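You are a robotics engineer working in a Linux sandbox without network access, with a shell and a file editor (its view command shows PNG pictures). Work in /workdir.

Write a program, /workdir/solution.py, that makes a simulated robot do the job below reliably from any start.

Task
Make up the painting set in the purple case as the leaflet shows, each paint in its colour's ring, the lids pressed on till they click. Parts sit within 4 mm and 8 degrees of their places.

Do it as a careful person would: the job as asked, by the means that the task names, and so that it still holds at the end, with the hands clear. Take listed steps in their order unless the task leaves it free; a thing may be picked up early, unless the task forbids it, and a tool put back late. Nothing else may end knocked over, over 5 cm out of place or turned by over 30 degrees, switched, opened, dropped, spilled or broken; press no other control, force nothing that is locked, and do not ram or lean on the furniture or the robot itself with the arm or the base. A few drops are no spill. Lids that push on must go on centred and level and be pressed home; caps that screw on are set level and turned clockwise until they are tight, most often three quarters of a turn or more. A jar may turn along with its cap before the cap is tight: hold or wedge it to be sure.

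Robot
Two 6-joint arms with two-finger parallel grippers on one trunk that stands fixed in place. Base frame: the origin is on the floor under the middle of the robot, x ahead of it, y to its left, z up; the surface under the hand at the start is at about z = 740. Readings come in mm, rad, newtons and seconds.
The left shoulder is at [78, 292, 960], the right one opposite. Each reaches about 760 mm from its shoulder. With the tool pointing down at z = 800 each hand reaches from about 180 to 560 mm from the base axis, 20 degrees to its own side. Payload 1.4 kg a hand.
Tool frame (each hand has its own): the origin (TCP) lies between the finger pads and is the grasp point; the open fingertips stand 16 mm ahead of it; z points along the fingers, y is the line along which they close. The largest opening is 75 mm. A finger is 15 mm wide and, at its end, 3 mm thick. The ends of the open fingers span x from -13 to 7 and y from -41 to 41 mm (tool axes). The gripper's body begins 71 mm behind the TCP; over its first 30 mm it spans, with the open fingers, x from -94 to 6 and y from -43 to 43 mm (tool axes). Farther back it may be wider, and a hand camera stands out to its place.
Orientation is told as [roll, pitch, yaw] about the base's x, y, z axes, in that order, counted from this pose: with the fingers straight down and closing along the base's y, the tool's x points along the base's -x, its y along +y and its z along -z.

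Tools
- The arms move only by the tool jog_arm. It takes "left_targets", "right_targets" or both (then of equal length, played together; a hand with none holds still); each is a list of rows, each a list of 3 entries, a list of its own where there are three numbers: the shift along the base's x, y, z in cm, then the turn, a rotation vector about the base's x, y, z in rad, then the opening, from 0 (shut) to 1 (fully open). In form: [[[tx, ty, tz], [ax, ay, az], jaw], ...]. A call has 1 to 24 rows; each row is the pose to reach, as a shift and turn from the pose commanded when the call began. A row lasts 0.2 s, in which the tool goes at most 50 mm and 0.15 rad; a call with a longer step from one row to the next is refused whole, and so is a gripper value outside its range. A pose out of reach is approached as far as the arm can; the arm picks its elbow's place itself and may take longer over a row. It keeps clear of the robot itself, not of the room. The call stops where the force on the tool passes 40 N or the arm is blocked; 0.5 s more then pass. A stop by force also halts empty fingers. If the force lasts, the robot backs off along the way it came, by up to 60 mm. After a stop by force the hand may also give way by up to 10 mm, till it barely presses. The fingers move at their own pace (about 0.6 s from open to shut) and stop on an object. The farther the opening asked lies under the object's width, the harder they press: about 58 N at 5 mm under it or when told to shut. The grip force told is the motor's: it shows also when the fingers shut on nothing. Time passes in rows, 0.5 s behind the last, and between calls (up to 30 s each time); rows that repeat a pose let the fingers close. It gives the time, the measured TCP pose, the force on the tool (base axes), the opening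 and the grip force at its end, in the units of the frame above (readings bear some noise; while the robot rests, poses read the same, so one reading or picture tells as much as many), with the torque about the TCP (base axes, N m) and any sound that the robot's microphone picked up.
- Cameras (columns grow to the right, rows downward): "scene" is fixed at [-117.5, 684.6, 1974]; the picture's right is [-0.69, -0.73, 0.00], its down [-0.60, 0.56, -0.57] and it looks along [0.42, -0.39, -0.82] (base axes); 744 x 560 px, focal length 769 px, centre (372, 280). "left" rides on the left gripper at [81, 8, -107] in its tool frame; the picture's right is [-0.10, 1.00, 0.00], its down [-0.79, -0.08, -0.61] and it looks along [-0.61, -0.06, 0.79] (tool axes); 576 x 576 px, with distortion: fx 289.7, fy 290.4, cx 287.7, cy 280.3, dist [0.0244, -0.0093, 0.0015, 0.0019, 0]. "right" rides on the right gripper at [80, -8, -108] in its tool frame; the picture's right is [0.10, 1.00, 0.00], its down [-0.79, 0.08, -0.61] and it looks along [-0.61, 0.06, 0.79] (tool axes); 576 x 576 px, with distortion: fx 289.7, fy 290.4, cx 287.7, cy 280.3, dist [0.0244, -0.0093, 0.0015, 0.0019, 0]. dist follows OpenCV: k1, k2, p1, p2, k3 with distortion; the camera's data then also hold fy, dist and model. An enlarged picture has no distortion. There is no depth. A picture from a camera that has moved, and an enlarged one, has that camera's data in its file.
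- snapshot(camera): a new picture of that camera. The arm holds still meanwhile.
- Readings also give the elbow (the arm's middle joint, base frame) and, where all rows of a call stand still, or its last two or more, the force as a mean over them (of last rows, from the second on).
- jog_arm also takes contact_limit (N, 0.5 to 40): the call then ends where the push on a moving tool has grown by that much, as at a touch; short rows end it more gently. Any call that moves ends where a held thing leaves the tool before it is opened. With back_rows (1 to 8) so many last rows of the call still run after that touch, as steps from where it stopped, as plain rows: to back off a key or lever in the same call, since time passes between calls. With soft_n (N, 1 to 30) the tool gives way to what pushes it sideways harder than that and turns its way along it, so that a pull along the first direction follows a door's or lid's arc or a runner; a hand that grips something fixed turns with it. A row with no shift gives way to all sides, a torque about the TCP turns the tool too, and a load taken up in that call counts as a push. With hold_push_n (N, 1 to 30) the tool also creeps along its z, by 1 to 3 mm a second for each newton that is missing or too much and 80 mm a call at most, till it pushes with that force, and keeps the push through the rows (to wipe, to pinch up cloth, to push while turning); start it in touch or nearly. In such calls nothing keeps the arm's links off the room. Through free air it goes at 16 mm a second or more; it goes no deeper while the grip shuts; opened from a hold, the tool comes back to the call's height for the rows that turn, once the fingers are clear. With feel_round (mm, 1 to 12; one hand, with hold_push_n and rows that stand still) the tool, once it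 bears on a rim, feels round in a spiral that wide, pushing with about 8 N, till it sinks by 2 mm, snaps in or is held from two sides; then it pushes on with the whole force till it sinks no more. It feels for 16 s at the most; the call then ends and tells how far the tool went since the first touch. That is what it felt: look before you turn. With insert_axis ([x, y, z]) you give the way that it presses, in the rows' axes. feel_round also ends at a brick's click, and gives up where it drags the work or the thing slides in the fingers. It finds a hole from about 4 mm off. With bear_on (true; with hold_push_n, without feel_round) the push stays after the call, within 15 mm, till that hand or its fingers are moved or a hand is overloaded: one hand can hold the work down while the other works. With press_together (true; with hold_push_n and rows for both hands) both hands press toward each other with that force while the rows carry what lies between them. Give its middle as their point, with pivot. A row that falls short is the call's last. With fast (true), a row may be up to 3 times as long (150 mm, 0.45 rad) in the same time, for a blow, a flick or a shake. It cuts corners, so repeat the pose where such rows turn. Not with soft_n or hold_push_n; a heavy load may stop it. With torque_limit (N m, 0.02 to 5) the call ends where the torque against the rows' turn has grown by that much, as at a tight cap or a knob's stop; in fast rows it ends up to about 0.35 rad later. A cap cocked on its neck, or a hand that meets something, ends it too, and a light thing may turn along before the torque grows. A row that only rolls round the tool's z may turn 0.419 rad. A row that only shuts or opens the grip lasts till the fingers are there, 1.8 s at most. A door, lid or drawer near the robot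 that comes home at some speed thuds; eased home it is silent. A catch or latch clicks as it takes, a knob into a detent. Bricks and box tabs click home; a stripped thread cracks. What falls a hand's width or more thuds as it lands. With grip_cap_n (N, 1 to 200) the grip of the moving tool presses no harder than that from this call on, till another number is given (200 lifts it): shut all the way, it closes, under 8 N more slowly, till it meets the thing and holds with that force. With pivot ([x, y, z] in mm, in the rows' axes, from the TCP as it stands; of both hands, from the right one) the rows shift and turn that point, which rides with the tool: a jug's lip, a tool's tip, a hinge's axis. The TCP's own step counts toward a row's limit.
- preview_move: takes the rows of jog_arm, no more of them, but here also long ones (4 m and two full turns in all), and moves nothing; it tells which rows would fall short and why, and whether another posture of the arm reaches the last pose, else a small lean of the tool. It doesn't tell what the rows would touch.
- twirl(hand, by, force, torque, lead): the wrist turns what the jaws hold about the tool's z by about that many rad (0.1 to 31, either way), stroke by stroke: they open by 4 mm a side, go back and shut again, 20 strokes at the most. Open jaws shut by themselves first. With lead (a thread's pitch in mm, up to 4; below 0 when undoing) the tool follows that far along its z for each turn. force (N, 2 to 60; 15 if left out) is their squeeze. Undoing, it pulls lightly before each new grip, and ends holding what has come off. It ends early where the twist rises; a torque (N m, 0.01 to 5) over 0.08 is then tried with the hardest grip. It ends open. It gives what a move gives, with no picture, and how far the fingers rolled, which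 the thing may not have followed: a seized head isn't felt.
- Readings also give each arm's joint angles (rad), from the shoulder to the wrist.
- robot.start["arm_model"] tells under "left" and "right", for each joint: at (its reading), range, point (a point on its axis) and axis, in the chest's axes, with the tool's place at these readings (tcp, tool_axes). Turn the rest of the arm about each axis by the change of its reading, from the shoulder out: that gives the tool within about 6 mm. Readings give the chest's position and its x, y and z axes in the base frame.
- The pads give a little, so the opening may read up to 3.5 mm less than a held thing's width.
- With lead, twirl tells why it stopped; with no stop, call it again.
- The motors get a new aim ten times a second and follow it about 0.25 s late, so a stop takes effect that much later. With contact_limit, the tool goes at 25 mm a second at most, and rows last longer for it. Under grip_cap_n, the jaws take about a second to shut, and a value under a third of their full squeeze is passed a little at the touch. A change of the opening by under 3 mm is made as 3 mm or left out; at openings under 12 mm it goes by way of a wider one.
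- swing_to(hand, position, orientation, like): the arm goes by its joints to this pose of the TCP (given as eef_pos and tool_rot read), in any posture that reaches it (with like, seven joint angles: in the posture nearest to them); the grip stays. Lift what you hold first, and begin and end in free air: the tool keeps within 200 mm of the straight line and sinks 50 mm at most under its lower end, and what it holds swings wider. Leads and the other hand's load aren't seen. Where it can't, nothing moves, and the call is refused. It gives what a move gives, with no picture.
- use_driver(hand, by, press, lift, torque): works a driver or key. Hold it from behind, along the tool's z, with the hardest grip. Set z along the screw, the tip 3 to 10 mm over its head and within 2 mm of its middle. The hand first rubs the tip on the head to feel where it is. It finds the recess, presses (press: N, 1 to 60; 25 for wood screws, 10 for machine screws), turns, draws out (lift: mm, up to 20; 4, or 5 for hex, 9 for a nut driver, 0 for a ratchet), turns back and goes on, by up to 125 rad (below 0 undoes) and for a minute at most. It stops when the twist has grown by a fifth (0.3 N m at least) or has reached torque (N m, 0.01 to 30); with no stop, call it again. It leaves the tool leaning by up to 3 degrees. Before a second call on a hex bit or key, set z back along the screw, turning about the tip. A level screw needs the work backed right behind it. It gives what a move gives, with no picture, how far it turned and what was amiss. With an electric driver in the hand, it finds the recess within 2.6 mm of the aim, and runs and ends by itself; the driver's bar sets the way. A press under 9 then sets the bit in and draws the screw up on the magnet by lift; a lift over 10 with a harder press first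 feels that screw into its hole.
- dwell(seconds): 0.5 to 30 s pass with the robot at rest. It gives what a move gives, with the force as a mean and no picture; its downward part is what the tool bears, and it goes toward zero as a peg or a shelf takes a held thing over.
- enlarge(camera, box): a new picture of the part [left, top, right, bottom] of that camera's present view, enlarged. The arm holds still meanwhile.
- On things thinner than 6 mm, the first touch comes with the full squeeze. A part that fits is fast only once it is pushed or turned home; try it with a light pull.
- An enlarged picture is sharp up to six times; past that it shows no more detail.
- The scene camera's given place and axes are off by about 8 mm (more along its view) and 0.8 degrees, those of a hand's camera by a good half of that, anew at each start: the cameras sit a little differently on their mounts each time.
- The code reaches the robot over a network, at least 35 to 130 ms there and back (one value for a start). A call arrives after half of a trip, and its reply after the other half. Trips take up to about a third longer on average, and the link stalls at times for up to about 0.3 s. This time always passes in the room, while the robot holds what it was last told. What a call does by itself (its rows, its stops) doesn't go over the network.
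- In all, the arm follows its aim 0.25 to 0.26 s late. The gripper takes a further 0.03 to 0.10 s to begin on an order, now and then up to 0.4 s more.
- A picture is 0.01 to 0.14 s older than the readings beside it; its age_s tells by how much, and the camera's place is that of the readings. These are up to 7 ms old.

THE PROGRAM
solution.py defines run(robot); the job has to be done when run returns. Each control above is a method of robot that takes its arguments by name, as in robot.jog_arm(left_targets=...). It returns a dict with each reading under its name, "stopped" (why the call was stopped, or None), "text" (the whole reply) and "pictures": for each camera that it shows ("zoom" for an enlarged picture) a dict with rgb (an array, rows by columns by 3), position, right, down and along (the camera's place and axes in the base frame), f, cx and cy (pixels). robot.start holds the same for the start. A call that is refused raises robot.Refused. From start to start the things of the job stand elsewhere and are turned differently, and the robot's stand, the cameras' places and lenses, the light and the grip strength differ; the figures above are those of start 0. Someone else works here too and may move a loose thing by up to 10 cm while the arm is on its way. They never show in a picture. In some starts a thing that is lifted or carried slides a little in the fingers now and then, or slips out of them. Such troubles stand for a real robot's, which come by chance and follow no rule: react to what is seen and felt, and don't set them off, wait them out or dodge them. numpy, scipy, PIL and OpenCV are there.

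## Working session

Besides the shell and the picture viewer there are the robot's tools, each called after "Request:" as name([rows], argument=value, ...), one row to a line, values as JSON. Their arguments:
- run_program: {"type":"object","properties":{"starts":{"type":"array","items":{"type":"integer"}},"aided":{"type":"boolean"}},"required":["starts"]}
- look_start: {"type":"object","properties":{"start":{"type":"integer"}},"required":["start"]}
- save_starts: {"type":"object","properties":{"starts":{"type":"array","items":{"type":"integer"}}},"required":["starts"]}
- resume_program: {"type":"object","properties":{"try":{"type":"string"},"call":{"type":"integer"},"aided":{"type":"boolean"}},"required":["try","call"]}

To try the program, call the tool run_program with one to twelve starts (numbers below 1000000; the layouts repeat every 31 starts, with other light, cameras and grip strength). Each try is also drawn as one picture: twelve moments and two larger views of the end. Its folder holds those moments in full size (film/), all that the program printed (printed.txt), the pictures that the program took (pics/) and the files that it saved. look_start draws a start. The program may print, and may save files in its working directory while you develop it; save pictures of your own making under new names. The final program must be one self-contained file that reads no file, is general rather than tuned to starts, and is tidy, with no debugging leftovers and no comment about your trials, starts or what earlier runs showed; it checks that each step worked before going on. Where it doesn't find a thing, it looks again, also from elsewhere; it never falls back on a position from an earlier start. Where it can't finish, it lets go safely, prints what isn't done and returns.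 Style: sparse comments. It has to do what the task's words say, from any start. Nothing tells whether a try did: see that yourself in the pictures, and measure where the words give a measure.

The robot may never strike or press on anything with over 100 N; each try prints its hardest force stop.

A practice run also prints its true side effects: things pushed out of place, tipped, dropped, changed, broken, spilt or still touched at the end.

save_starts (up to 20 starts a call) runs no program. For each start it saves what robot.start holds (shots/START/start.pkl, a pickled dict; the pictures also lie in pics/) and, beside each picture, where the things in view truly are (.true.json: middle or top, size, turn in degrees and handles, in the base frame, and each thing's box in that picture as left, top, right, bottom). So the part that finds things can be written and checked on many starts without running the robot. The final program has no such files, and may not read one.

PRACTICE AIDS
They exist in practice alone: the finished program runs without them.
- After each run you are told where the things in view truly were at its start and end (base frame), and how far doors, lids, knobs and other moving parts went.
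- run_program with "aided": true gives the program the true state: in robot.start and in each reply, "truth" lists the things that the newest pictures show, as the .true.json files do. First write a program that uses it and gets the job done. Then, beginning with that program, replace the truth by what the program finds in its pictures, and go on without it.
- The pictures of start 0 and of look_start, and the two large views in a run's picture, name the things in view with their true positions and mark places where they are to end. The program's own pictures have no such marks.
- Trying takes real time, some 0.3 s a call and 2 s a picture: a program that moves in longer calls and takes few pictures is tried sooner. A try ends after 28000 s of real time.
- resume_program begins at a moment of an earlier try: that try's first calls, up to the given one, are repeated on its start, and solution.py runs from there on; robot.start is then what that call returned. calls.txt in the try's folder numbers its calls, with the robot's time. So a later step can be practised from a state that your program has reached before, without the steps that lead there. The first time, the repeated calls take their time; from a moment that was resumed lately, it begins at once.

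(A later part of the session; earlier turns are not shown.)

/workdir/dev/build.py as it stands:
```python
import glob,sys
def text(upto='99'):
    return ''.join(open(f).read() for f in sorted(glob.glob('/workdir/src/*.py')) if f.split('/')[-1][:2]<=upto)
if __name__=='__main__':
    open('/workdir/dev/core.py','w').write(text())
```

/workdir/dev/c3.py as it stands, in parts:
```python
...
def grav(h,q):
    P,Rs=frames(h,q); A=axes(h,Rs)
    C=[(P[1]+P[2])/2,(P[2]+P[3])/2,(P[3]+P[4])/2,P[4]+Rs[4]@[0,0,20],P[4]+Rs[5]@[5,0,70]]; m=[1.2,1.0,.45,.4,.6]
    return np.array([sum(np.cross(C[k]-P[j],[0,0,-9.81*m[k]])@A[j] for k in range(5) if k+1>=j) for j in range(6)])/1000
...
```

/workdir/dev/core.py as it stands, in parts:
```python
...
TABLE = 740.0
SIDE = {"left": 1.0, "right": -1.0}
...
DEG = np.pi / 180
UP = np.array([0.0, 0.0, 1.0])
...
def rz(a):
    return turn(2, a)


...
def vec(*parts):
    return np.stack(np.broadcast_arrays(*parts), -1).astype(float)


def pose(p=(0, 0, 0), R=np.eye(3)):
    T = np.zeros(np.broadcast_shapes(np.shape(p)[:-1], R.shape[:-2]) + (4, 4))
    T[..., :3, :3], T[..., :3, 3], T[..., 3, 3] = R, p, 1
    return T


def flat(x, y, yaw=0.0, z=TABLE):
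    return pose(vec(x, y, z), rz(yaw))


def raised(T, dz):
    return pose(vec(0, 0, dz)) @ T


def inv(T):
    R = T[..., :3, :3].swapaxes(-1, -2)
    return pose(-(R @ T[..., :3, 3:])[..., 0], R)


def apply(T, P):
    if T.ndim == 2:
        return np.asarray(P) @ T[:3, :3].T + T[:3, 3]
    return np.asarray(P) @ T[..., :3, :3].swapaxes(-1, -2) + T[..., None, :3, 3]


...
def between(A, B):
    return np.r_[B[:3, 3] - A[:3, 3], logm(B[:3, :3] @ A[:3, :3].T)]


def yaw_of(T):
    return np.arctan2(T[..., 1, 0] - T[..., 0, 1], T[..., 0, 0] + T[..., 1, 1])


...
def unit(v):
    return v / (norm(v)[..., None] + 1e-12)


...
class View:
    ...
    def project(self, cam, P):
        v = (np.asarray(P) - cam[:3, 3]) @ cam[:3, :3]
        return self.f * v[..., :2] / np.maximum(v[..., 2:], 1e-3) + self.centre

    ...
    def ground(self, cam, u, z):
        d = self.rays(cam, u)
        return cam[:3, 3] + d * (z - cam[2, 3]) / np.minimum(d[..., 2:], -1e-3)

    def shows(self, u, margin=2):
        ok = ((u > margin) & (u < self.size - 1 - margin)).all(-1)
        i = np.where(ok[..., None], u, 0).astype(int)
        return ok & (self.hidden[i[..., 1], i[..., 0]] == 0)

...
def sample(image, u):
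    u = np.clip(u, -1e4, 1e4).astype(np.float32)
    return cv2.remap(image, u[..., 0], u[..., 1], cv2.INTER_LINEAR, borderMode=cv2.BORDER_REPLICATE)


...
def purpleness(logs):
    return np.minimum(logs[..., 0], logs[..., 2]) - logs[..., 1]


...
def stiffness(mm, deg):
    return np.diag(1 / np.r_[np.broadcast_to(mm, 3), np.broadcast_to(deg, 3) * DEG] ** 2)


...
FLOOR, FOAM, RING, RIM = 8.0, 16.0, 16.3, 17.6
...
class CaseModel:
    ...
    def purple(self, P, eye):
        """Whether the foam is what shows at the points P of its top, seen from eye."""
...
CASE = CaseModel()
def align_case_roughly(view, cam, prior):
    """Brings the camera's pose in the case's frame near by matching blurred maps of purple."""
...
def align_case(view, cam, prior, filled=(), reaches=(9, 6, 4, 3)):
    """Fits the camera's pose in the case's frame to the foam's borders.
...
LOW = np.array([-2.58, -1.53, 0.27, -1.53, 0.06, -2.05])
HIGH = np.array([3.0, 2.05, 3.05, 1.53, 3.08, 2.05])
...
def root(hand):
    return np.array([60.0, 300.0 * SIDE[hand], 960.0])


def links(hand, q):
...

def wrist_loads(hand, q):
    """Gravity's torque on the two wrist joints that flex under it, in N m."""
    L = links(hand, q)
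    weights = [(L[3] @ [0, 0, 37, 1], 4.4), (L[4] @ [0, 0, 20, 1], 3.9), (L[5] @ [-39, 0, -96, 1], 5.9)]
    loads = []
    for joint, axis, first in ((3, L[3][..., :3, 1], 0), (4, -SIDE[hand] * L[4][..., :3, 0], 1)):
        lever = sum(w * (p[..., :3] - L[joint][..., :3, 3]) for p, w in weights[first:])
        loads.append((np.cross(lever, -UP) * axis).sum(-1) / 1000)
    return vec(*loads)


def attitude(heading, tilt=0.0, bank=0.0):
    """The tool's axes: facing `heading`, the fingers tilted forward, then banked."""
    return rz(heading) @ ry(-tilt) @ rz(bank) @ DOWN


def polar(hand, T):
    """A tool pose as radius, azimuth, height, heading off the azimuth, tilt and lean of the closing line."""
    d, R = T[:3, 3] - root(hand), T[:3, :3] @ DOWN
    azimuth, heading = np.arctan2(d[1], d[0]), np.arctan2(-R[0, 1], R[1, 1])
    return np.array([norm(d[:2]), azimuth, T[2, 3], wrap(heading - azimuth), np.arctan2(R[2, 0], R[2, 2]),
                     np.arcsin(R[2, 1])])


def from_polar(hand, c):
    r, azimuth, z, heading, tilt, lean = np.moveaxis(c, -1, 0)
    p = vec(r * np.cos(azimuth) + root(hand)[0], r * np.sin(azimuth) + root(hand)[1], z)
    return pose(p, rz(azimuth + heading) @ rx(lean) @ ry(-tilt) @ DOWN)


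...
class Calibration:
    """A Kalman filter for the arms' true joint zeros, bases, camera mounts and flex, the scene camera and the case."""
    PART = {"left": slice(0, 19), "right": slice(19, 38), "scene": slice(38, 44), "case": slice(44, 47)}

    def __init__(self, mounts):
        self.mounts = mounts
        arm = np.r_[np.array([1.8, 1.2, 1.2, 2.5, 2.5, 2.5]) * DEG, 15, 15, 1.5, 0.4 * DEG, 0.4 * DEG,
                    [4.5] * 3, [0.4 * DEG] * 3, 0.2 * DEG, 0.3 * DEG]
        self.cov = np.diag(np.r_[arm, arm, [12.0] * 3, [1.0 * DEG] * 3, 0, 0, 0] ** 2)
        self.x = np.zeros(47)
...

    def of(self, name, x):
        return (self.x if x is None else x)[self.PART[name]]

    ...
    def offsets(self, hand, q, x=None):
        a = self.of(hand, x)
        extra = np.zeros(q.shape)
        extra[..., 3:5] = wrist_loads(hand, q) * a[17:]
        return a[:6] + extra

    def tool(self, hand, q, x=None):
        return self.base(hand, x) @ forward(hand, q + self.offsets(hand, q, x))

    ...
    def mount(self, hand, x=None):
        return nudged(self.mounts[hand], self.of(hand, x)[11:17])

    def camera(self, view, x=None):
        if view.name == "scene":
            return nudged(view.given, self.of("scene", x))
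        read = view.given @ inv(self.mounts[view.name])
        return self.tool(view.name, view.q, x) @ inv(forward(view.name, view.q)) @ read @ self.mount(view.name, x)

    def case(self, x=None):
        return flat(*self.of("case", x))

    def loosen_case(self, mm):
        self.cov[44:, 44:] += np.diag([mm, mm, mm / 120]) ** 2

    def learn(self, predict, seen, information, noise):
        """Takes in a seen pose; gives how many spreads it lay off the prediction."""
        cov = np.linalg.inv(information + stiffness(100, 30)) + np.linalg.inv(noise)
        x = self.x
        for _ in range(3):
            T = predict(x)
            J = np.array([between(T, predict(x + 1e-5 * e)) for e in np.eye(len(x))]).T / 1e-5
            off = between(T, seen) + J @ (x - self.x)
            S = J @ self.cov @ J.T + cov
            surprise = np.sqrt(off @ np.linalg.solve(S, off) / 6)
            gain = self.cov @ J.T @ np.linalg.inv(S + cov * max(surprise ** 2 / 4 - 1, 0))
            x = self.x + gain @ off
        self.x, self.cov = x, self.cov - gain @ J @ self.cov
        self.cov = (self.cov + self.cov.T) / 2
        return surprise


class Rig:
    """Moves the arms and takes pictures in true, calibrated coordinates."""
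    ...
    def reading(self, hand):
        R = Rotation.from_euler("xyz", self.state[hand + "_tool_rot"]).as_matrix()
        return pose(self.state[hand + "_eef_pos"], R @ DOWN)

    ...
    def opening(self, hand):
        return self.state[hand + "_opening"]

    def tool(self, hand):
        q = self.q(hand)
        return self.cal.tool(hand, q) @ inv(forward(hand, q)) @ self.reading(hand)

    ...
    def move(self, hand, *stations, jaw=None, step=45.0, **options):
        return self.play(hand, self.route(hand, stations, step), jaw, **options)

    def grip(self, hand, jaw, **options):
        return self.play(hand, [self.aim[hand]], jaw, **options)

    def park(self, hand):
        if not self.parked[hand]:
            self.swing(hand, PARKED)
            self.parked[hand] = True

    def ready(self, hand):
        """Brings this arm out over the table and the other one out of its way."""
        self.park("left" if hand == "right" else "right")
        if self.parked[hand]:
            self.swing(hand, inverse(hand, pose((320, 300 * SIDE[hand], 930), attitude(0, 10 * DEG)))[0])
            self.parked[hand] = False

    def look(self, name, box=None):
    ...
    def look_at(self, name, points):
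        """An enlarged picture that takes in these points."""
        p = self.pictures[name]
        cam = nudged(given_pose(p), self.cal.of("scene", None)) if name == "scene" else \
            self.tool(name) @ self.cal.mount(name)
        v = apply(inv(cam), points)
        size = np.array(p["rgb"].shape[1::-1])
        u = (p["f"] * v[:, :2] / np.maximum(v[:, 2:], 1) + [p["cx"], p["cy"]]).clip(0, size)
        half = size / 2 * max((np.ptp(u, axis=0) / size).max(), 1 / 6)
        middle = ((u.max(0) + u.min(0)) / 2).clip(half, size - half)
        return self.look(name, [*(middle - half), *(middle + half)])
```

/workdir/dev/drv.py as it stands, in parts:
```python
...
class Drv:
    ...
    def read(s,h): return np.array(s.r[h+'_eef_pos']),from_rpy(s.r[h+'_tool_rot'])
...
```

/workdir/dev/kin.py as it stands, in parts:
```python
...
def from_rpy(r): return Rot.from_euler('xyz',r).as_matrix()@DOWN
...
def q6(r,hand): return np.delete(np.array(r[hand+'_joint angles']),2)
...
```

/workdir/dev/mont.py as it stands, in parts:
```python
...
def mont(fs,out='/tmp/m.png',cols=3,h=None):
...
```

```bash
cd /workdir && cat > dev/c7.py <<'EOF'
import sys,pickle; sys.path.insert(0,'/workdir/dev')
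from core import *
import kin,time
from c3 import grav,axes
np.set_printoptions(suppress=True,precision=2,linewidth=190)
D=pickle.load(open('/workdir/dev/cal.pkl','rb')); sets=[]
for s in D:
  for h in SIDE:
    O=[o for o in D[s] if o['h']==h]; mounts={o['h']:inv(pose(o['r'][o['h']+'_eef_pos'],kin.from_rpy(o['r'][o['h']+'_tool_rot'])))@o['given'] for o in O[::-1]}
    c=Calibration(mounts); T=O[0]['case']; c.x[44:]=T[0,3],T[1,3],yaw_of(T); sl=c.PART[h]; sd=np.sqrt(np.diag(c.cov))[sl]; x0=c.x.copy(); prev=None
    for o in O:
        class V: pass
        v=V(); v.name=o['h']; v.given=o['given']; v.q=kin.q6(o['r'],v.name); o['v']=v
        o['L']=np.linalg.cholesky(np.linalg.inv(np.linalg.inv(o['H'])+np.linalg.inv(stiffness(.2,.06)))).T
        c.learn(lambda x:inv(c.case(x))@c.camera(v,x),o['cam'],o['H'],stiffness(.5,.15))
        o['dir']=np.zeros(6) if prev is None else np.sign(v.q-prev); prev=v.q
    x=c.x.copy()
    for o in O:
        f=lambda x:inv(c.case(x))@c.camera(o['v'],x); T=f(x)
        o['J']=np.array([between(T,f(x+1e-5*e)) for e in np.eye(47)[sl]]).T/1e-5
        o['e']=between(T,o['cam'])+o['J'][:,:17]@x[sl][:17]+o['J'][:,17:]@x[sl][17:]; o['g']=grav(h,o['v'].q)
    sets.append((h,O[1:],sd))
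for mode in ['','g','gd','gds','gdsG','gdsGk','gdsGK','gdsGD','gdsGS','gdsGKDS']:
    A=[];b=[];W=[];lev=[]
    for k,(h,O,sd) in enumerate(sets):
        for o in O:
            J=o['J'][:,:6]*DEG; own=[o['J'][:,:17]*sd[:17]*1.5]; dq=o['v'].q-[.6,.6,1.4,1.1,1.57,0]
            com=[J*o['g']*np.array([0,'g' in mode,'g' in mode,1,1,'g' in mode]),J*o['dir']*.1*('d' in mode),J*np.tanh(o['g']/.05)*.2*('s' in mode),J*dq*('k' in mode)]
            if 'G' in mode: own.append(J*o['g']*[0,.02,.03,.15,.3,.3])
            if 'K' in mode: own.append(J*dq*.5)
            if 'D' in mode: own.append(J*o['dir']*.05)
            if 'S' in mode: own.append(J*np.tanh(o['g']/.05)*.1)
            own=np.concatenate(own,1); n=own.shape[1]; row=np.zeros((6,24+n*len(sets))); row[:,:24]=np.concatenate(com,1); row[:,24+k*n:24+k*n+n]=own
            A.append(row);b.append(o['e']);W.append(o['L']); lev.append(o['cam'][:3,2]*135)
    A=np.array(A);b=np.array(b);W=np.array(W)
    Aw=(W@A).reshape(-1,A.shape[2]); bw=(W@b[...,None]).ravel()
    x=np.linalg.solve(Aw.T@Aw/2+np.eye(A.shape[2]),Aw.T@bw/2); r=b-A@x
    rt=r[:,:3]+np.cross(r[:,3:],np.array(lev))
    print(mode,'chi',np.round((bw-Aw@x).std(),2),rt.std(0),r[:,3:].std(0)/DEG, np.round(x[:6],3).tolist(),x[6:12]*.1,x[12:18]*.2,x[18:24])
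    if mode in('gd','gdsG'):
        X=x[24:].reshape(8,-1)[:,:17]*sd[:17]*1.5/np.r_[[DEG]*6,1,1,1,DEG,DEG,1,1,1,[DEG]*3]; print('   mean',X.mean(0),'\n   sd',X.std(0))
EOF
python3 dev/c7.py
```

```text
 chi 1.66 [0.62 0.69 0.43] [0.16 0.14 0.12] [0.0, 0.0, 0.0, 0.671, 1.672, 0.0] [0. 0. 0. 0. 0. 0.] [0. 0. 0. 0. 0. 0.] [0. 0. 0. 0. 0. 0.]
g chi 1.6 [0.62 0.68 0.42] [0.16 0.13 0.12] [0.0, 0.043, 0.022, 0.686, 1.635, -0.839] [0. 0. 0. 0. 0. 0.] [0. 0. 0. 0. 0. 0.] [0. 0. 0. 0. 0. 0.]
gd chi 1.44 [0.56 0.61 0.4 ] [0.16 0.13 0.1 ] [0.0, 0.036, 0.023, 0.639, 1.253, -0.489] [-0.07 -0.02 -0.01 -0.01 -0.05 -0.01] [0. 0. 0. 0. 0. 0.] [0. 0. 0. 0. 0. 0.]
   mean [-0.09  0.65 -0.12  0.16 -0.3  -0.57  0.5   1.9  -1.05 -0.04 -1.02  0.85 -1.12 -0.52 -0.05  0.   -0.  ] 
   sd [ 0.55  0.28  0.5   2.64  1.62  1.55 12.58  3.2   2.08  0.16  0.25  3.08  2.24  4.36  0.18  0.3   0.08]
gds chi 1.4 [0.54 0.61 0.4 ] [0.16 0.12 0.1 ] [0.0, 0.031, 0.025, 0.425, 0.922, -0.088] [-0.07 -0.02 -0.   -0.   -0.05 -0.01] [ 0.    0.06 -0.01  0.09  0.05 -0.01] [0. 0. 0. 0. 0. 0.]
gdsG chi 1.38 [0.54 0.61 0.4 ] [0.15 0.12 0.1 ] [0.0, 0.032, 0.016, 0.442, 0.943, -0.077] [-0.07 -0.02 -0.   -0.01 -0.05 -0.01] [ 0.    0.06 -0.01  0.08  0.05 -0.01] [0. 0. 0. 0. 0. 0.]
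   mean [-0.1   0.65 -0.07  0.12 -0.3  -0.57  0.41  1.87 -0.82 -0.04 -1.02  0.84 -1.14 -0.53 -0.05  0.01 -0.01] 
   sd [ 0.55  0.31  0.44  2.7   1.63  1.55 12.54  3.17  1.99  0.15  0.24  3.06  2.24  4.29  0.18  0.29  0.08]
gdsGk chi 1.35 [0.53 0.6  0.4 ] [0.15 0.11 0.1 ] [0.0, 0.057, -0.071, 0.724, 0.486, -0.1] [-0.08 -0.02 -0.   -0.01 -0.05 -0.01] [ 0.    0.03  0.06  0.07  0.05 -0.03] [ 0.18 -0.21 -0.1   0.13 -0.24  0.  ]
gdsGK chi 1.33 [0.52 0.59 0.4 ] [0.15 0.11 0.09] [0.0, 0.045, -0.056, 0.681, 0.773, -0.127] [-0.08 -0.02 -0.   -0.01 -0.05 -0.01] [ 0.    0.04  0.05  0.07  0.05 -0.04] [0. 0. 0. 0. 0. 0.]
gdsGD chi 1.34 [0.53 0.59 0.38] [0.15 0.12 0.1 ] [0.0, 0.032, 0.014, 0.438, 0.949, -0.038] [-0.07 -0.02 -0.   -0.01 -0.04 -0.01] [ 0.    0.06 -0.01  0.08  0.05 -0.  ] [0. 0. 0. 0. 0. 0.]
gdsGS chi 1.35 [0.53 0.6  0.4 ] [0.15 0.12 0.1 ] [0.0, 0.031, 0.021, 0.42, 0.95, -0.099] [-0.07 -0.02 -0.   -0.01 -0.04 -0.01] [ 0.    0.06 -0.01  0.08  0.05 -0.  ] [0. 0. 0. 0. 0. 0.]
gdsGKDS chi 1.25 [0.5  0.56 0.38] [0.15 0.11 0.09] [0.0, 0.044, -0.056, 0.671, 0.748, -0.11] [-0.08 -0.02 -0.   -0.01 -0.04 -0.01] [ 0.    0.04  0.05  0.07  0.05 -0.03] [0. 0. 0. 0. 0. 0.]
```

```bash
cd /workdir && python3 - <<'EOF'
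s=open('src/40_arm.py').read()
a=s.index('def wrist_loads'); b=s.index('def attitude')
s=s[:a]+'''def flex(hand, q):
    """How far the links' weight bends each joint beyond its reading."""
    L = links(hand, q)
    joints = [T[..., :3, 3] for T in L]
    middles = [(A + B) / 2 for A, B in zip(joints[1:4], joints[2:5])]
    middles += [(L[4] @ [0, 0, 20, 1])[..., :3], (L[5] @ [-39, 0, -96, 1])[..., :3]]
    bent = np.zeros(q.shape)
    for j, give in enumerate((0.036, 0.023, 0.64, 1.25), 1):
        lever = sum(w * (p - joints[j]) for p, w in zip(middles[j - 1:], (11.8, 9.8, 4.4, 3.9, 5.9)[j - 1:]))
        axis = -SIDE[hand] * L[j][..., :3, 0] if j == 4 else L[j][..., :3, 1]
        bent[..., j] = (np.cross(lever, -UP) * axis).sum(-1) / 1000 * give * DEG
    return bent


'''+s[b:]
a=s.index('    """A Kalman'); b=s.index('    def of(')
s=s[:a]+'''    """A Kalman filter for the arms' true joint zeros, bases and camera mounts, the scene camera and the case."""
    PART = {"left": slice(0, 17), "right": slice(17, 34), "scene": slice(34, 40), "case": slice(40, 43)}

    def __init__(self, mounts):
        self.mounts = mounts
        arm = np.r_[np.array([1.5, 0.6, 0.8, 3, 2.5, 2.5]) * DEG, 18, 14, 3, 0.25 * DEG, 0.35 * DEG,
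                    [4.5] * 3, [0.4 * DEG] * 3]
        self.cov = np.diag(np.r_[arm, arm, [12.0] * 3, [1.0 * DEG] * 3, 0, 0, 0] ** 2)
        self.x = np.zeros(43)
        self.x[[1, 18]], self.x[[10, 27]] = 0.65 * DEG, -1.0 * DEG

'''+s[b:]
s=s.replace('def of(self, name, x):','def of(self, name, x=None):')
a=s.index('        a = self.of(hand, x)\n'); b=s.index('    def tool(')
s=s[:a]+'        return self.of(hand, x)[:6] + flex(hand, q)\n\n'+s[b:]
s=s.replace("self.cov[44:, 44:]","self.cov[40:, 40:]").replace("self.of(hand, x)[11:17]","self.of(hand, x)[11:]")
s=s.replace("J = np.array([between(T, predict(x + 1e-5 * e)) for e in np.eye(len(x))]).T / 1e-5","""J = np.zeros((6, len(x)))
            for i in np.r_[self.PART[name], self.PART["case"]]:
                J[:, i] = between(T, predict(x + 1e-5 * (np.arange(len(x)) == i))) / 1e-5""").replace("def learn(self, predict,","def learn(self, name, predict,")
open('src/40_arm.py','w').write(s)
s=open('src/50_rig.py').read().replace('self.cal.of("scene", None)','self.cal.of("scene")'); open('src/50_rig.py','w').write(s)
s=open('src/20_view.py').read()
s=s.replace('''    def shows(self''','''    def plan_view(self, cam, z, low, high, step):
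        """The log colours on a level grid (rows along y), where they show, and the grid's points."""
        X, Y = np.meshgrid(np.arange(low[0], high[0], step), np.arange(low[1], high[1], step))
        P = vec(X, Y, z)
        u = self.project(cam, P)
        return sample(self.log, u), self.shows(u), P

    def shows(self''')
open('src/20_view.py','w').write(s)
open('src/30_case.py','a').write('''

def find_case(view, cam):
    """Searches the whole table; gives the case's pose or None."""
    logs, shown, P = view.plan_view(cam, TABLE + FOAM, (0, -700), (1000, 700), 5.0)
    seen = np.where(shown, np.where(purpleness(logs) > 0.2, 1, -1), 0).astype(np.float32)
    grid = vec(*np.meshgrid(np.arange(-210, 211, 5.0), np.arange(-210, 211, 5.0)), FOAM)
    guesses = []
    for yaw in np.arange(0, 360, 6) * DEG:
        Q = grid @ rz(yaw)
        template = np.where(CASE.purple(Q, np.array([0, 0, 1e6])), 1, -0.3 * (abs(Q[..., :2]) < [180, 124]).all(-1))
        score = cv2.filter2D(seen, -1, template.astype(np.float32), borderType=cv2.BORDER_CONSTANT)
        guesses.append((score.max(), *P.reshape(-1, 3)[score.argmax(), :2], yaw))
    best, most = None, 0
    for _, x, y, yaw in sorted(guesses, reverse=True)[:2]:
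        for case in (flat(x, y, yaw), flat(x, y, yaw + np.pi)):
            eye = align_case_roughly(view, inv(case) @ cam, stiffness(40, 3))
            eye, _, good, share = align_case(view, eye, stiffness(15, 1), reaches=(4, 3, 2))
            if good > max(most, 100) and share > 0.35:
                T = inv(eye[None])[0] @ np.eye(4)
                middle = view.ground(cam, view.project(eye, np.array([[0, 0, FOAM], [100, 0, FOAM]])), TABLE + FOAM)
                best, most = flat(*middle[0, :2], np.arctan2(*(middle[1] - middle[0])[1::-1])), good
    return best
'''.replace("                T = inv(eye[None])[0] @ np.eye(4)\n",""))
EOF
cat > src/60_sight.py <<'EOF'


class Sight:
    """Keeps the calibration up to date from pictures of the case."""

    def __init__(self, rig):
        self.rig, self.cal = rig, rig.cal
        self.filled = set()

    def case_corners(self, margin=25):
        return apply(self.cal.case(), [[x * (160 + margin), y * (104 + margin), FOAM] for x in (-1, 1) for y in (-1, 1)])

    def sight_case(self, view, rough=False):
        """The camera's pose in the case's frame, or None."""
        eye = inv(self.cal.case()) @ self.cal.camera(view)
        if rough:
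            eye = align_case_roughly(view, eye, stiffness(20, 4))
        eye, information, good, share = align_case(view, eye, stiffness(10, 3), self.filled)
        if good < 60 or share < 0.4:
            return None
        noise = stiffness(0.05, 0.01) if view.name == "scene" else stiffness(0.5, 0.15)
        surprise = self.cal.learn(view.name, lambda x: inv(self.cal.case(x)) @ self.cal.camera(view, x), eye, information, noise)
        print("case", view.name, good, round(share, 2), round(surprise, 1))
        return eye

    def vantage(self, hand, target, distance, heading, tilt):
        """A tool pose from which the target shows clear of the fingers."""
        d, mount = target - root(hand), self.cal.mount(hand)
        R = attitude(np.arctan2(d[1], d[0]) + heading, tilt)
        return pose(target - R @ apply(mount, distance * unit(np.array([0, -0.42, 1]))), R)

    def within_reach(self, hand, T):
        q, spare = self.cal.joints(hand, T)
        return (spare > 2) & (q > LOW + 0.03).all(-1) & (q < HIGH - 0.03).all(-1)

    def calibrate(self, hand):
        self.rig.ready(hand)
        middle = self.cal.case()[:3, 3]
        for heading, tilt, distance in ((0, 20, 360), (70, 10, 300), (35, 45, 330), (-35, 45, 330), (-70, 10, 300)):
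            options = [self.vantage(hand, middle, distance + more, heading * DEG * f, (tilt + lean) * DEG)
                       for f in (1, 0.7, 0.4) for lean in (0, 12, -12, 24) for more in (0, 40)]
            options = [T for T in options if self.within_reach(hand, T) and T[2, 3] > TABLE + 110]
            if options:
                self.rig.move(hand, options[0])
                self.sight_case(self.rig.look(hand), rough=True)
EOF
python3 dev/build.py
cat > dev/rec.py <<'EOF'
"""Wraps the robot: logs every call and picture for offline study."""
import pickle,time,numpy as np,cv2
class Rec:
    def __init__(s,robot): s.robot=robot; s.start=robot.start; s.Refused=robot.Refused; s.log=[]; s.n=0; s.f=open('log.pkl','wb')
    def note(s,**k): pickle.dump(dict(k,n=s.n),s.f); s.f.flush()
    def __getattr__(s,name):
        def call(**kw):
            t=time.time(); r=getattr(s.robot,name)(**kw); s.n+=1
            out={k:v for k,v in r.items() if k!='pictures'}
            out['pictures']={k:dict(p,rgb=cv2.imencode('.png',p['rgb'])[1]) for k,p in r.get('pictures',{}).items()}
            s.note(call=name,kw=kw,r=out,dt=time.time()-t); return r
        return call
def load(path):
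    out=[]; f=open(path if path.endswith('pkl') else path+'/log.pkl','rb')
    while True:
        try: out.append(pickle.load(f))
        except Exception: return out
def pic(l):
    p=l['r']['pictures']['zoom']; return dict(p,rgb=cv2.imdecode(p['rgb'],1))
EOF
cat > solution.py <<'EOF'
import sys; sys.path.insert(0,'/workdir/dev')
from core import *
from rec import Rec
np.set_printoptions(suppress=True,precision=1,linewidth=190)
def run(robot):
    robot=Rec(robot); rig=Rig(robot); S=Sight(rig); cal=rig.cal
    rig.park('left'); rig.park('right')
    v=rig.look('scene'); T=find_case(v,v.given); cal.x[40:]=T[0,3],T[1,3],yaw_of(T)
    S.sight_case(rig.look_at('scene',S.case_corners()),True)
    robot.note(tag='scene',x=cal.x)
    P=np.array([[x,y,745] for x in(150,400,650) for y in (-600,-150,300)])
    for p in P: rig.look_at('scene',np.array([p,p+[250,0,0],p+[0,450,0],p+[250,450,0]]))
    for h in SIDE:
        S.calibrate(h); robot.note(tag='cal',h=h,x=cal.x,mount=cal.mount(h))
        rig.move(h,pose((480,330*SIDE[h],880),attitude(0,10*DEG)))
        for w in (75,55,36,18,0):
            rig.grip(h,w); v=rig.look(h); robot.note(tag='finger',h=h,w=rig.opening(h),mount=cal.mount(h))
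    h='right'
    for tilt,r,z,zc in ((0,440,790,744),(35,560,790,744),(62,660,810,755),(70,660,830,770)):
        T=from_polar(h,np.array([r,-12*DEG,z,0,tilt*DEG,0])); rig.move(h,raised(T,30),T); 
        print('hover',between(T,rig.tool(h))[:3],rig.state['right_force'])
        for dz in (zc-z,zc-z-5):
            rig.move(h,raised(T,dz),step=8); X=rig.tool(h); print(tilt,'z',X[2,3].round(1),'tilt',polar(h,X)[4]/DEG,'cam',(X@cal.mount(h))[2,3].round(1),between(raised(T,dz),X)[:3],rig.state['right_force'])
        robot.note(tag='touch',T=X); rig.look(h); rig.look_at('scene',apply(X,[[90,90,40],[-90,-90,-160],[110,-90,-160],[-90,90,40]]))
        rig.move(h,raised(T,30))
    print(rig.state['clock'])
EOF
```

```text
(no output)
```

Request:
run_program(starts=[6,21,30,26], aided=true)

```text
start 6: the program ran to its end; ended at 78 s after 82 calls; force stops 0; side effects: none; picture: runs/011_start6/film.png
truly, at the start (base frame, mm): painting set case middle [419.0, 75.0, 749.0], turned -90.0 degrees; chunky plaster star middle [629.0, 511.0, 749.0], turned -34.0 degrees; chunky plaster butterfly middle [607.0, 71.0, 749.0], turned 142.0 degrees; chunky plaster daisy middle [295.0, 531.0, 749.0], turned -39.0 degrees; chunky plaster frog middle [581.0, 198.0, 749.0], turned 118.0 degrees; chunky plaster heart middle [251.0, 171.0, 749.0], turned 8.0 degrees; chunky plaster paw middle [551.0, 441.0, 751.0], turned 137.0 degrees; red paint pot middle [502.0, -152.0, 755.0], turned -141.0 degrees; yellow paint pot middle [378.0, -234.0, 755.0], turned -24.0 degrees; green paint pot middle [627.0, -52.0, 755.0], turned -46.0 degrees; blue paint pot middle [264.0, 47.0, 755.0], turned -75.0 degrees; pink paint pot middle [252.0, -224.0, 755.0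], turned -60.0 degrees; chunky paint brush middle [272.0, 400.0, 757.0], turned -174.0 degrees; chunky paint brush middle [316.0, 405.0, 757.0], turned -174.0 degrees; paint pot lid middle [249.0, -68.0, 746.0], turned 59.0 degrees; paint pot lid middle [660.0, -230.0, 746.0], turned -151.0 degrees
truly, at the end (base frame, mm): painting set case middle [419.0, 75.0, 749.0], turned -90.0 degrees; chunky plaster star middle [629.0, 511.0, 749.0], turned -34.0 degrees; chunky plaster butterfly middle [607.0, 71.0, 749.0], turned 142.0 degrees; chunky plaster daisy middle [295.0, 531.0, 749.0], turned -39.0 degrees; chunky plaster frog middle [581.0, 198.0, 749.0], turned 118.0 degrees; chunky plaster heart middle [251.0, 171.0, 749.0], turned 8.0 degrees; chunky plaster paw middle [551.0, 441.0, 751.0], turned 137.0 degrees; red paint pot middle [502.0, -152.0, 755.0], turned -141.0 degrees; yellow paint pot middle [378.0, -234.0, 755.0], turned -24.0 degrees; green paint pot middle [627.0, -52.0, 755.0], turned -46.0 degrees; blue paint pot middle [264.0, 47.0, 755.0], turned -75.0 degrees; pink paint pot middle [252.0, -224.0, 755.0], turned -60.0 degrees; chunky paint brush middle [272.0, 400.0, 757.0], turned -174.0 degrees; chunky paint brush middle [316.0, 405.0, 757.0], turned -174.0 degrees; paint pot lid middle [249.0, -68.0, 746.0], turned 59.0 degrees; paint pot lid middle [660.0, -230.0, 746.0], turned -151.0 degrees
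case scene 776 0.87 0.2
case left 888 0.93 0.7
case left 805 0.91 0.5
case left 729 0.79 0.8
case left 755 0.87 0.9
case left 649 0.84 0.7
case right 809 0.87 0.7
case right 766 0.93 1.0
case right 829 0.94 1.3
case right 710 0.81 1.0
case right 729 0.78 1.4
hover [ 0.7 -0.7  0.2] [-5.1, 1.5, 0.9]
0 z 755.1 tilt 0.24765550091344882 cam 859.3 [ 1.7  0.2 11.1] [1.8, -0.4, 6.5]
0 z 755.1 tilt 0.24765550091344882 cam 859.3 [ 1.7 -0.  16.1] [2.9, 0.8, 8.1]
hover [2.  2.9 0.4] [-5.8, 0.0, 0.6]
35 z 755.0 tilt 35.24391149716579 cam 796.2 [ 1.8  0.1 11. ] [-2.3, 1.4, 5.0]
35 z 754.8 tilt 35.24321537087704 cam 796.0 [ 1.9  0.6 15.8] [-2.4, 1.0, 8.8]
hover [-4.1  1.3  0.4] [-4.3, 0.9, 1.0]
62 z 771.8 tilt 62.3333555462167 cam 752.6 [ 2.1 -0.1 16.8] [-7.6, 0.3, 7.4]
62 z 771.3 tilt 62.22334697459795 cam 752.3 [ 3.4 -1.6 21.3] [-12.7, 3.4, 9.8]
hover [1.1 0.7 1.5] [-0.8, -0.3, 2.6]
70 z 795.3 tilt 71.34655189305866 cam 756.2 [ 7.  -2.5 25.3] [-6.4, 0.4, 8.7]
70 z 795.2 tilt 71.40504904692527 cam 756.0 [ 8.2 -0.8 30.2] [-8.5, 0.7, 12.6]
77.8

start 21: the program ran to its end; ended at 78 s after 82 calls; force stops 0; side effects: none; picture: runs/011_start21/film.png
truly, at the start (base frame, mm): painting set case middle [434.0, -19.0, 749.0], turned -177.0 degrees; chunky plaster star middle [571.0, 231.0, 749.0], turned 16.0 degrees; chunky plaster butterfly middle [190.0, -71.0, 749.0], turned 55.0 degrees; chunky plaster daisy middle [444.0, 310.0, 752.0], turned 95.0 degrees; chunky plaster frog middle [409.0, 431.0, 749.0], turned -10.0 degrees; chunky plaster heart middle [217.0, 99.0, 749.0], turned 165.0 degrees; chunky plaster paw middle [423.0, 170.0, 752.0], turned -33.0 degrees; red paint pot middle [391.0, -207.0, 755.0], turned -129.0 degrees; yellow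 paint pot middle [590.0, -313.0, 755.0], turned 106.0 degrees; green paint pot middle [272.0, -244.0, 755.0], turned -168.0 degrees; blue paint pot middle [404.0, -320.0, 755.0], turned 19.0 degrees; pink paint pot middle [558.0, -406.0, 755.0], turned -152.0 degrees; chunky paint brush middle [212.0, 283.0, 757.0], turned -165.0 degrees; chunky paint brush middle [255.0, 295.0, 757.0], turned -165.0 degrees; paint pot lid middle [399.0, -380.0, 746.0], turned 66.0 degrees; paint pot lid middle [204.0, -163.0, 746.0], turned -36.0 degrees
truly, at the end (base frame, mm): painting set case middle [434.0, -19.0, 749.0], turned -177.0 degrees; chunky plaster star middle [571.0, 231.0, 749.0], turned 16.0 degrees; chunky plaster butterfly middle [190.0, -71.0, 749.0], turned 55.0 degrees; chunky plaster daisy middle [444.0, 310.0, 752.0], turned 95.0 degrees; chunky plaster frog middle [409.0, 431.0, 749.0], turned -10.0 degrees; chunky plaster heart middle [217.0, 99.0, 749.0], turned 165.0 degrees; chunky plaster paw middle [423.0, 170.0, 752.0], turned -33.0 degrees; red paint pot middle [391.0, -207.0, 755.0], turned -129.0 degrees; yellow paint pot middle [590.0, -313.0, 755.0], turned 106.0 degrees; green paint pot middle [272.0, -244.0, 755.0], turned -168.0 degrees; blue paint pot middle [404.0, -320.0, 755.0], turned 19.0 degrees; pink paint pot middle [558.0, -405.0, 755.0], turned -152.0 degrees; chunky paint brush middle [212.0, 283.0, 757.0], turned -165.0 degrees; chunky paint brush middle [255.0, 295.0, 757.0], turned -165.0 degrees; paint pot lid middle [399.0, -380.0, 746.0], turned 66.0 degrees; paint pot lid middle [204.0, -163.0, 746.0], turned -36.0 degrees
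case scene 844 0.86 0.6
case left 835 0.88 0.7
case left 689 0.86 0.8
case left 774 0.9 1.0
case left 690 0.74 1.2
case left 766 0.84 1.0
case right 835 0.89 0.9
case right 798 0.9 1.0
case right 730 0.86 0.9
case right 797 0.93 1.1
case right 672 0.85 1.1
hover [-0.8  0.6  0.1] [8.6, -0.8, 0.2]
0 z 760.2 tilt 0.2857266558643911 cam 872.0 [-0.2  0.7 16.2] [-2.1, 1.0, 5.6]
0 z 757.9 tilt 0.28820620608012937 cam 869.7 [ 1.   0.2 18.9] [-3.8, 1.5, 6.9]
hover [ 0.6 -1.7  3.7] [-3.2, 0.7, 1.9]
35 z 758.8 tilt 35.27196016912081 cam 802.2 [ 0.9  0.5 14.8] [-3.6, -0.2, 6.8]
35 z 758.5 tilt 34.939216328623964 cam 802.7 [ 0.6 -0.3 19.5] [-9.5, 2.6, 7.7]
hover [-2.7 -1.2 -1.7] [-3.2, 0.9, 1.5]
62 z 777.3 tilt 63.04443443650108 cam 753.7 [ 4.7 -0.1 22.3] [-10.4, 2.8, 8.9]
62 z 777.0 tilt 63.05114404367745 cam 753.4 [ 5.2 -2.9 27. ] [-7.2, 2.6, 10.2]
hover [ 0.1 -1.7  2.8] [2.5, -0.6, 2.0]
70 z 799.7 tilt 71.73462557685988 cam 755.5 [ 7.2 -0.8 29.7] [-11.9, 3.2, 11.0]
70 z 800.8 tilt 72.1311820497503 cam 755.7 [ 8.6 -3.3 35.8] [-8.7, 2.7, 12.0]
77.9

start 30: the program ran to its end; ended at 85 s after 82 calls; force stops 0; side effects: none; picture: runs/011_start30/film.png
truly, at the start (base frame, mm): painting set case middle [362.0, 64.0, 749.0], turned -100.0 degrees; chunky plaster star middle [322.0, 530.0, 749.0], turned -88.0 degrees; chunky plaster butterfly middle [625.0, 351.0, 749.0], turned 123.0 degrees; chunky plaster daisy middle [561.0, 527.0, 749.0], turned 75.0 degrees; chunky plaster frog middle [596.0, 183.0, 749.0], turned 148.0 degrees; chunky plaster heart middle [614.0, 88.0, 749.0], turned -141.0 degrees; chunky plaster paw middle [447.0, 286.0, 752.0], turned 79.0 degrees; red paint pot middle [629.0, -91.0, 755.0], turned 73.0 degrees;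 yellow paint pot middle [711.0, -188.0, 755.0], turned -26.0 degrees; green paint pot middle [564.0, -61.0, 755.0], turned 88.0 degrees; blue paint pot middle [475.0, -280.0, 755.0], turned 51.0 degrees; pink paint pot middle [623.0, -185.0, 755.0], turned 17.0 degrees; chunky paint brush middle [268.0, 396.0, 757.0], turned 167.0 degrees; chunky paint brush middle [311.0, 386.0, 757.0], turned 167.0 degrees; paint pot lid middle [460.0, -167.0, 746.0], turned -17.0 degrees; paint pot lid middle [564.0, -320.0, 746.0], turned 70.0 degrees
truly, at the end (base frame, mm): painting set case middle [362.0, 64.0, 749.0], turned -100.0 degrees; chunky plaster star middle [322.0, 530.0, 749.0], turned -88.0 degrees; chunky plaster butterfly middle [625.0, 351.0, 749.0], turned 123.0 degrees; chunky plaster daisy middle [561.0, 527.0, 749.0], turned 75.0 degrees; chunky plaster frog middle [596.0, 183.0, 749.0], turned 148.0 degrees; chunky plaster heart middle [614.0, 88.0, 749.0], turned -141.0 degrees; chunky plaster paw middle [447.0, 286.0, 752.0], turned 79.0 degrees; red paint pot middle [629.0, -91.0, 755.0], turned 73.0 degrees; yellow paint pot middle [711.0, -188.0, 755.0], turned -26.0 degrees; green paint pot middle [564.0, -61.0, 755.0], turned 88.0 degrees; blue paint pot middle [475.0, -280.0, 755.0], turned 51.0 degrees; pink paint pot middle [623.0, -185.0, 755.0], turned 17.0 degrees; chunky paint brush middle [268.0, 396.0, 757.0], turned 167.0 degrees; chunky paint brush middle [311.0, 386.0, 757.0], turned 167.0 degrees; paint pot lid middle [460.0, -167.0, 746.0], turned -17.0 degrees; paint pot lid middle [564.0, -320.0, 746.0], turned 70.0 degrees
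case scene 909 0.84 0.7
case left 909 0.94 0.6
case left 758 0.89 0.6
case left 764 0.88 1.1
case left 607 0.82 0.7
case right 751 0.85 0.7
case right 761 0.89 0.4
case right 805 0.94 1.3
case right 475 0.54 0.7
case right 868 0.91 1.2
hover [ 0.5  1.  -0.2] [0.6, -0.7, 1.7]
0 z 755.7 tilt 0.29734445517471236 cam 863.0 [ 0.5  0.5 11.7] [-4.8, 1.1, 4.5]
0 z 755.4 tilt 0.07079687382868227 cam 863.0 [ 0.7  0.4 16.4] [-5.4, 1.0, 5.6]
hover [ 1.4 -1.1  1.9] [0.1, 0.3, 0.9]
35 z 755.5 tilt 35.241280298643076 cam 796.9 [ 1.6 -0.2 11.5] [-8.9, 1.9, 5.3]
35 z 755.5 tilt 35.3538658242618 cam 796.7 [ 1.7 -0.6 16.5] [-1.2, 0.4, 7.7]
hover [-4. -1. -6.] [-8.0, 2.4, 1.8]
62 z 773.0 tilt 62.568958046775045 cam 751.0 [ 3.6 -1.6 18. ] [-7.9, 1.7, 6.1]
62 z 772.5 tilt 62.45636811857527 cam 750.8 [ 3.5 -1.1 22.5] [-8.8, 1.8, 9.2]
hover [0.9 0.8 2.6] [2.4, -1.1, 1.5]
70 z 796.7 tilt 71.54468769622721 cam 754.2 [ 5.5 -3.1 26.7] [-3.6, 0.2, 8.6]
70 z 796.6 tilt 71.65817482827043 cam 753.9 [ 7.1 -1.4 31.6] [-6.7, 1.5, 11.5]
85.2

start 26: the program ran to its end; ended at 82 s after 82 calls; force stops 1, the hardest at 40 N; side effects: none; picture: runs/011_start26/film.png
truly, at the start (base frame, mm): painting set case middle [369.0, -75.0, 749.0], turned -90.0 degrees; chunky plaster star middle [214.0, 33.0, 749.0], turned -19.0 degrees; chunky plaster butterfly middle [452.0, 213.0, 752.0], turned 29.0 degrees; chunky plaster daisy middle [190.0, 135.0, 749.0], turned -163.0 degrees; chunky plaster frog middle [438.0, 396.0, 749.0], turned 110.0 degrees; chunky plaster heart middle [553.0, 121.0, 749.0], turned 101.0 degrees; chunky plaster paw middle [269.0, 140.0, 749.0], turned 94.0 degrees; red paint pot middle [332.0, -403.0, 755.0], turned 107.0 degrees; yellow paint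 pot middle [481.0, -336.0, 755.0], turned 88.0 degrees; green paint pot middle [244.0, -377.0, 755.0], turned 150.0 degrees; blue paint pot middle [493.0, -430.0, 755.0], turned 162.0 degrees; pink paint pot middle [340.0, -312.0, 755.0], turned -59.0 degrees; chunky paint brush middle [218.0, 287.0, 757.0], turned 173.0 degrees; chunky paint brush middle [261.0, 281.0, 757.0], turned 173.0 degrees; paint pot lid middle [442.0, -550.0, 746.0], turned -115.0 degrees; paint pot lid middle [535.0, -248.0, 746.0], turned 34.0 degrees
truly, at the end (base frame, mm): painting set case middle [369.0, -75.0, 749.0], turned -90.0 degrees; chunky plaster star middle [214.0, 33.0, 749.0], turned -19.0 degrees; chunky plaster butterfly middle [452.0, 213.0, 752.0], turned 29.0 degrees; chunky plaster daisy middle [190.0, 135.0, 749.0], turned -163.0 degrees; chunky plaster frog middle [438.0, 396.0, 749.0], turned 110.0 degrees; chunky plaster heart middle [553.0, 121.0, 749.0], turned 101.0 degrees; chunky plaster paw middle [269.0, 140.0, 749.0], turned 94.0 degrees; red paint pot middle [332.0, -403.0, 755.0], turned 107.0 degrees; yellow paint pot middle [481.0, -336.0, 755.0], turned 88.0 degrees; green paint pot middle [244.0, -377.0, 755.0], turned 150.0 degrees; blue paint pot middle [500.0, -449.0, 755.0], turned 167.0 degrees; pink paint pot middle [340.0, -312.0, 755.0], turned -59.0 degrees; chunky paint brush middle [218.0, 287.0, 757.0], turned 173.0 degrees; chunky paint brush middle [261.0, 281.0, 757.0], turned 173.0 degrees; paint pot lid middle [442.0, -550.0, 746.0], turned -115.0 degrees; paint pot lid middle [535.0, -248.0, 746.0], turned 34.0 degrees
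case scene 488 0.49 0.9
case left 806 0.89 1.0
case left 828 0.92 1.0
case left 808 0.93 1.3
case left 743 0.89 1.3
case right 849 0.91 0.8
case right 660 0.83 0.7
case right 817 0.94 0.8
case right 852 0.94 0.4
hover [ 0.8  1.1 -0.1] [-8.2, 2.0, 0.3]
0 z 757.9 tilt 0.5764296643988779 cam 868.3 [ 2.9 -0.5 13.9] [6.5, -1.1, -0.4]
0 z 756.1 tilt 0.4644111339234744 cam 866.6 [ 2.7 -0.8 17.1] [-2.1, 1.0, 9.1]
hover [-1.5  0.9 -2.3] [1.3, 0.0, 2.8]
35 z 756.7 tilt 35.07404934049801 cam 800.5 [-0.9 -1.2 12.7] [-4.8, 1.6, 7.9]
35 z 756.6 tilt 34.961069900260064 cam 800.7 [-0.4  0.3 17.6] [-9.0, 2.2, 9.5]
hover [-5.  -1.3 -9.7] [-1.5, 0.6, 1.3]
62 z 772.9 tilt 62.287543255377734 cam 751.9 [ 3.3 -1.5 17.9] [-9.6, 2.9, 11.2]
62 z 772.7 tilt 62.285903740016785 cam 751.7 [ 3.3 -2.6 22.7] [-8.9, 2.7, 13.1]
hover [-1.7  0.5  1.3] [1.8, -0.2, 0.9]
70 z 797.9 tilt 71.82336223964285 cam 754.5 [ 7.5 -4.4 27.9] [-8.4, 4.2, 11.0]
70 z 797.8 tilt 71.82798769516538 cam 754.4 [ 8.  -4.1 32.8] [-9.8, 1.9, 13.2]
82.4
```

```bash
cd /workdir && python3 - <<'EOF'
import sys; sys.path.insert(0,'dev')
from rec import *; from mont import mont
L=load('runs/011_start26')
for l in L:
    if 'call' in l and l['r']['stopped']: print(l['n'],l['call'],l['r']['text'][:700])
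import collections
d=collections.defaultdict(list)
for l in L:
    if 'call' in l: d[l['call']].append(l['dt'])
print({k:(len(v),np.mean(v).round(2)) for k,v in d.items()})
ims=[]
for s in (6,21):
    L=load(f'runs/011_start{s}')
    for i,l in enumerate(L):
        if l.get('tag')=='finger' and l['h']==('left' if s==6 else 'right') and l['w']>-1 and not 50<l['w']<60 and not 15<l['w']<20: ims.append((np.clip((pic(L[i-1])['rgb']/255.)**.6,0,1)*255).astype(np.uint8)[150:520])
mont(ims,cols=3,h=420)
EOF
```

```text
60 jog_arm clock: 60.3
left_eef_pos: [37.5, 423.7, 1024.6]
left_tool_rot: [0.004, -0.141, 1.745]
left_force: [0.1, -0.3, -0.5]
left_ft_torque: [0.0, -0.02, 0.02]
left_opening: 0.0
left_gripper_force: 42.8
left_joint angles: [-1.747, -0.494, 0.0, 1.997, 1.496, 1.574, -0.002]
left_elbow: [77.9, 197.0, 1192.9]
right_eef_pos: [475.8, -418.5, 757.0]
right_tool_rot: [0.009, -0.04, -0.218]
right_force: [6.5, -1.1, -0.4]
right_ft_torque: [0.02, 0.03, -0.07]
right_opening: 0.0
right_gripper_force: 0.4
right_joint angles: [-0.276, 0.979, 0.0, 1.276, 0.846, 1.559, -0.059]
right_elbow: [290.0, -365.2, 1107.1]
right joints allow a turn about the tool's z of: [2.094, -1.92]
chest position: [-0.1, -0.0, 960.2]
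chest 
{'swing_to': (5, np.float64(2.08)), 'enlarge': (39, np.float64(1.43)), 'jog_arm': (38, np.float64(2.1))}
```

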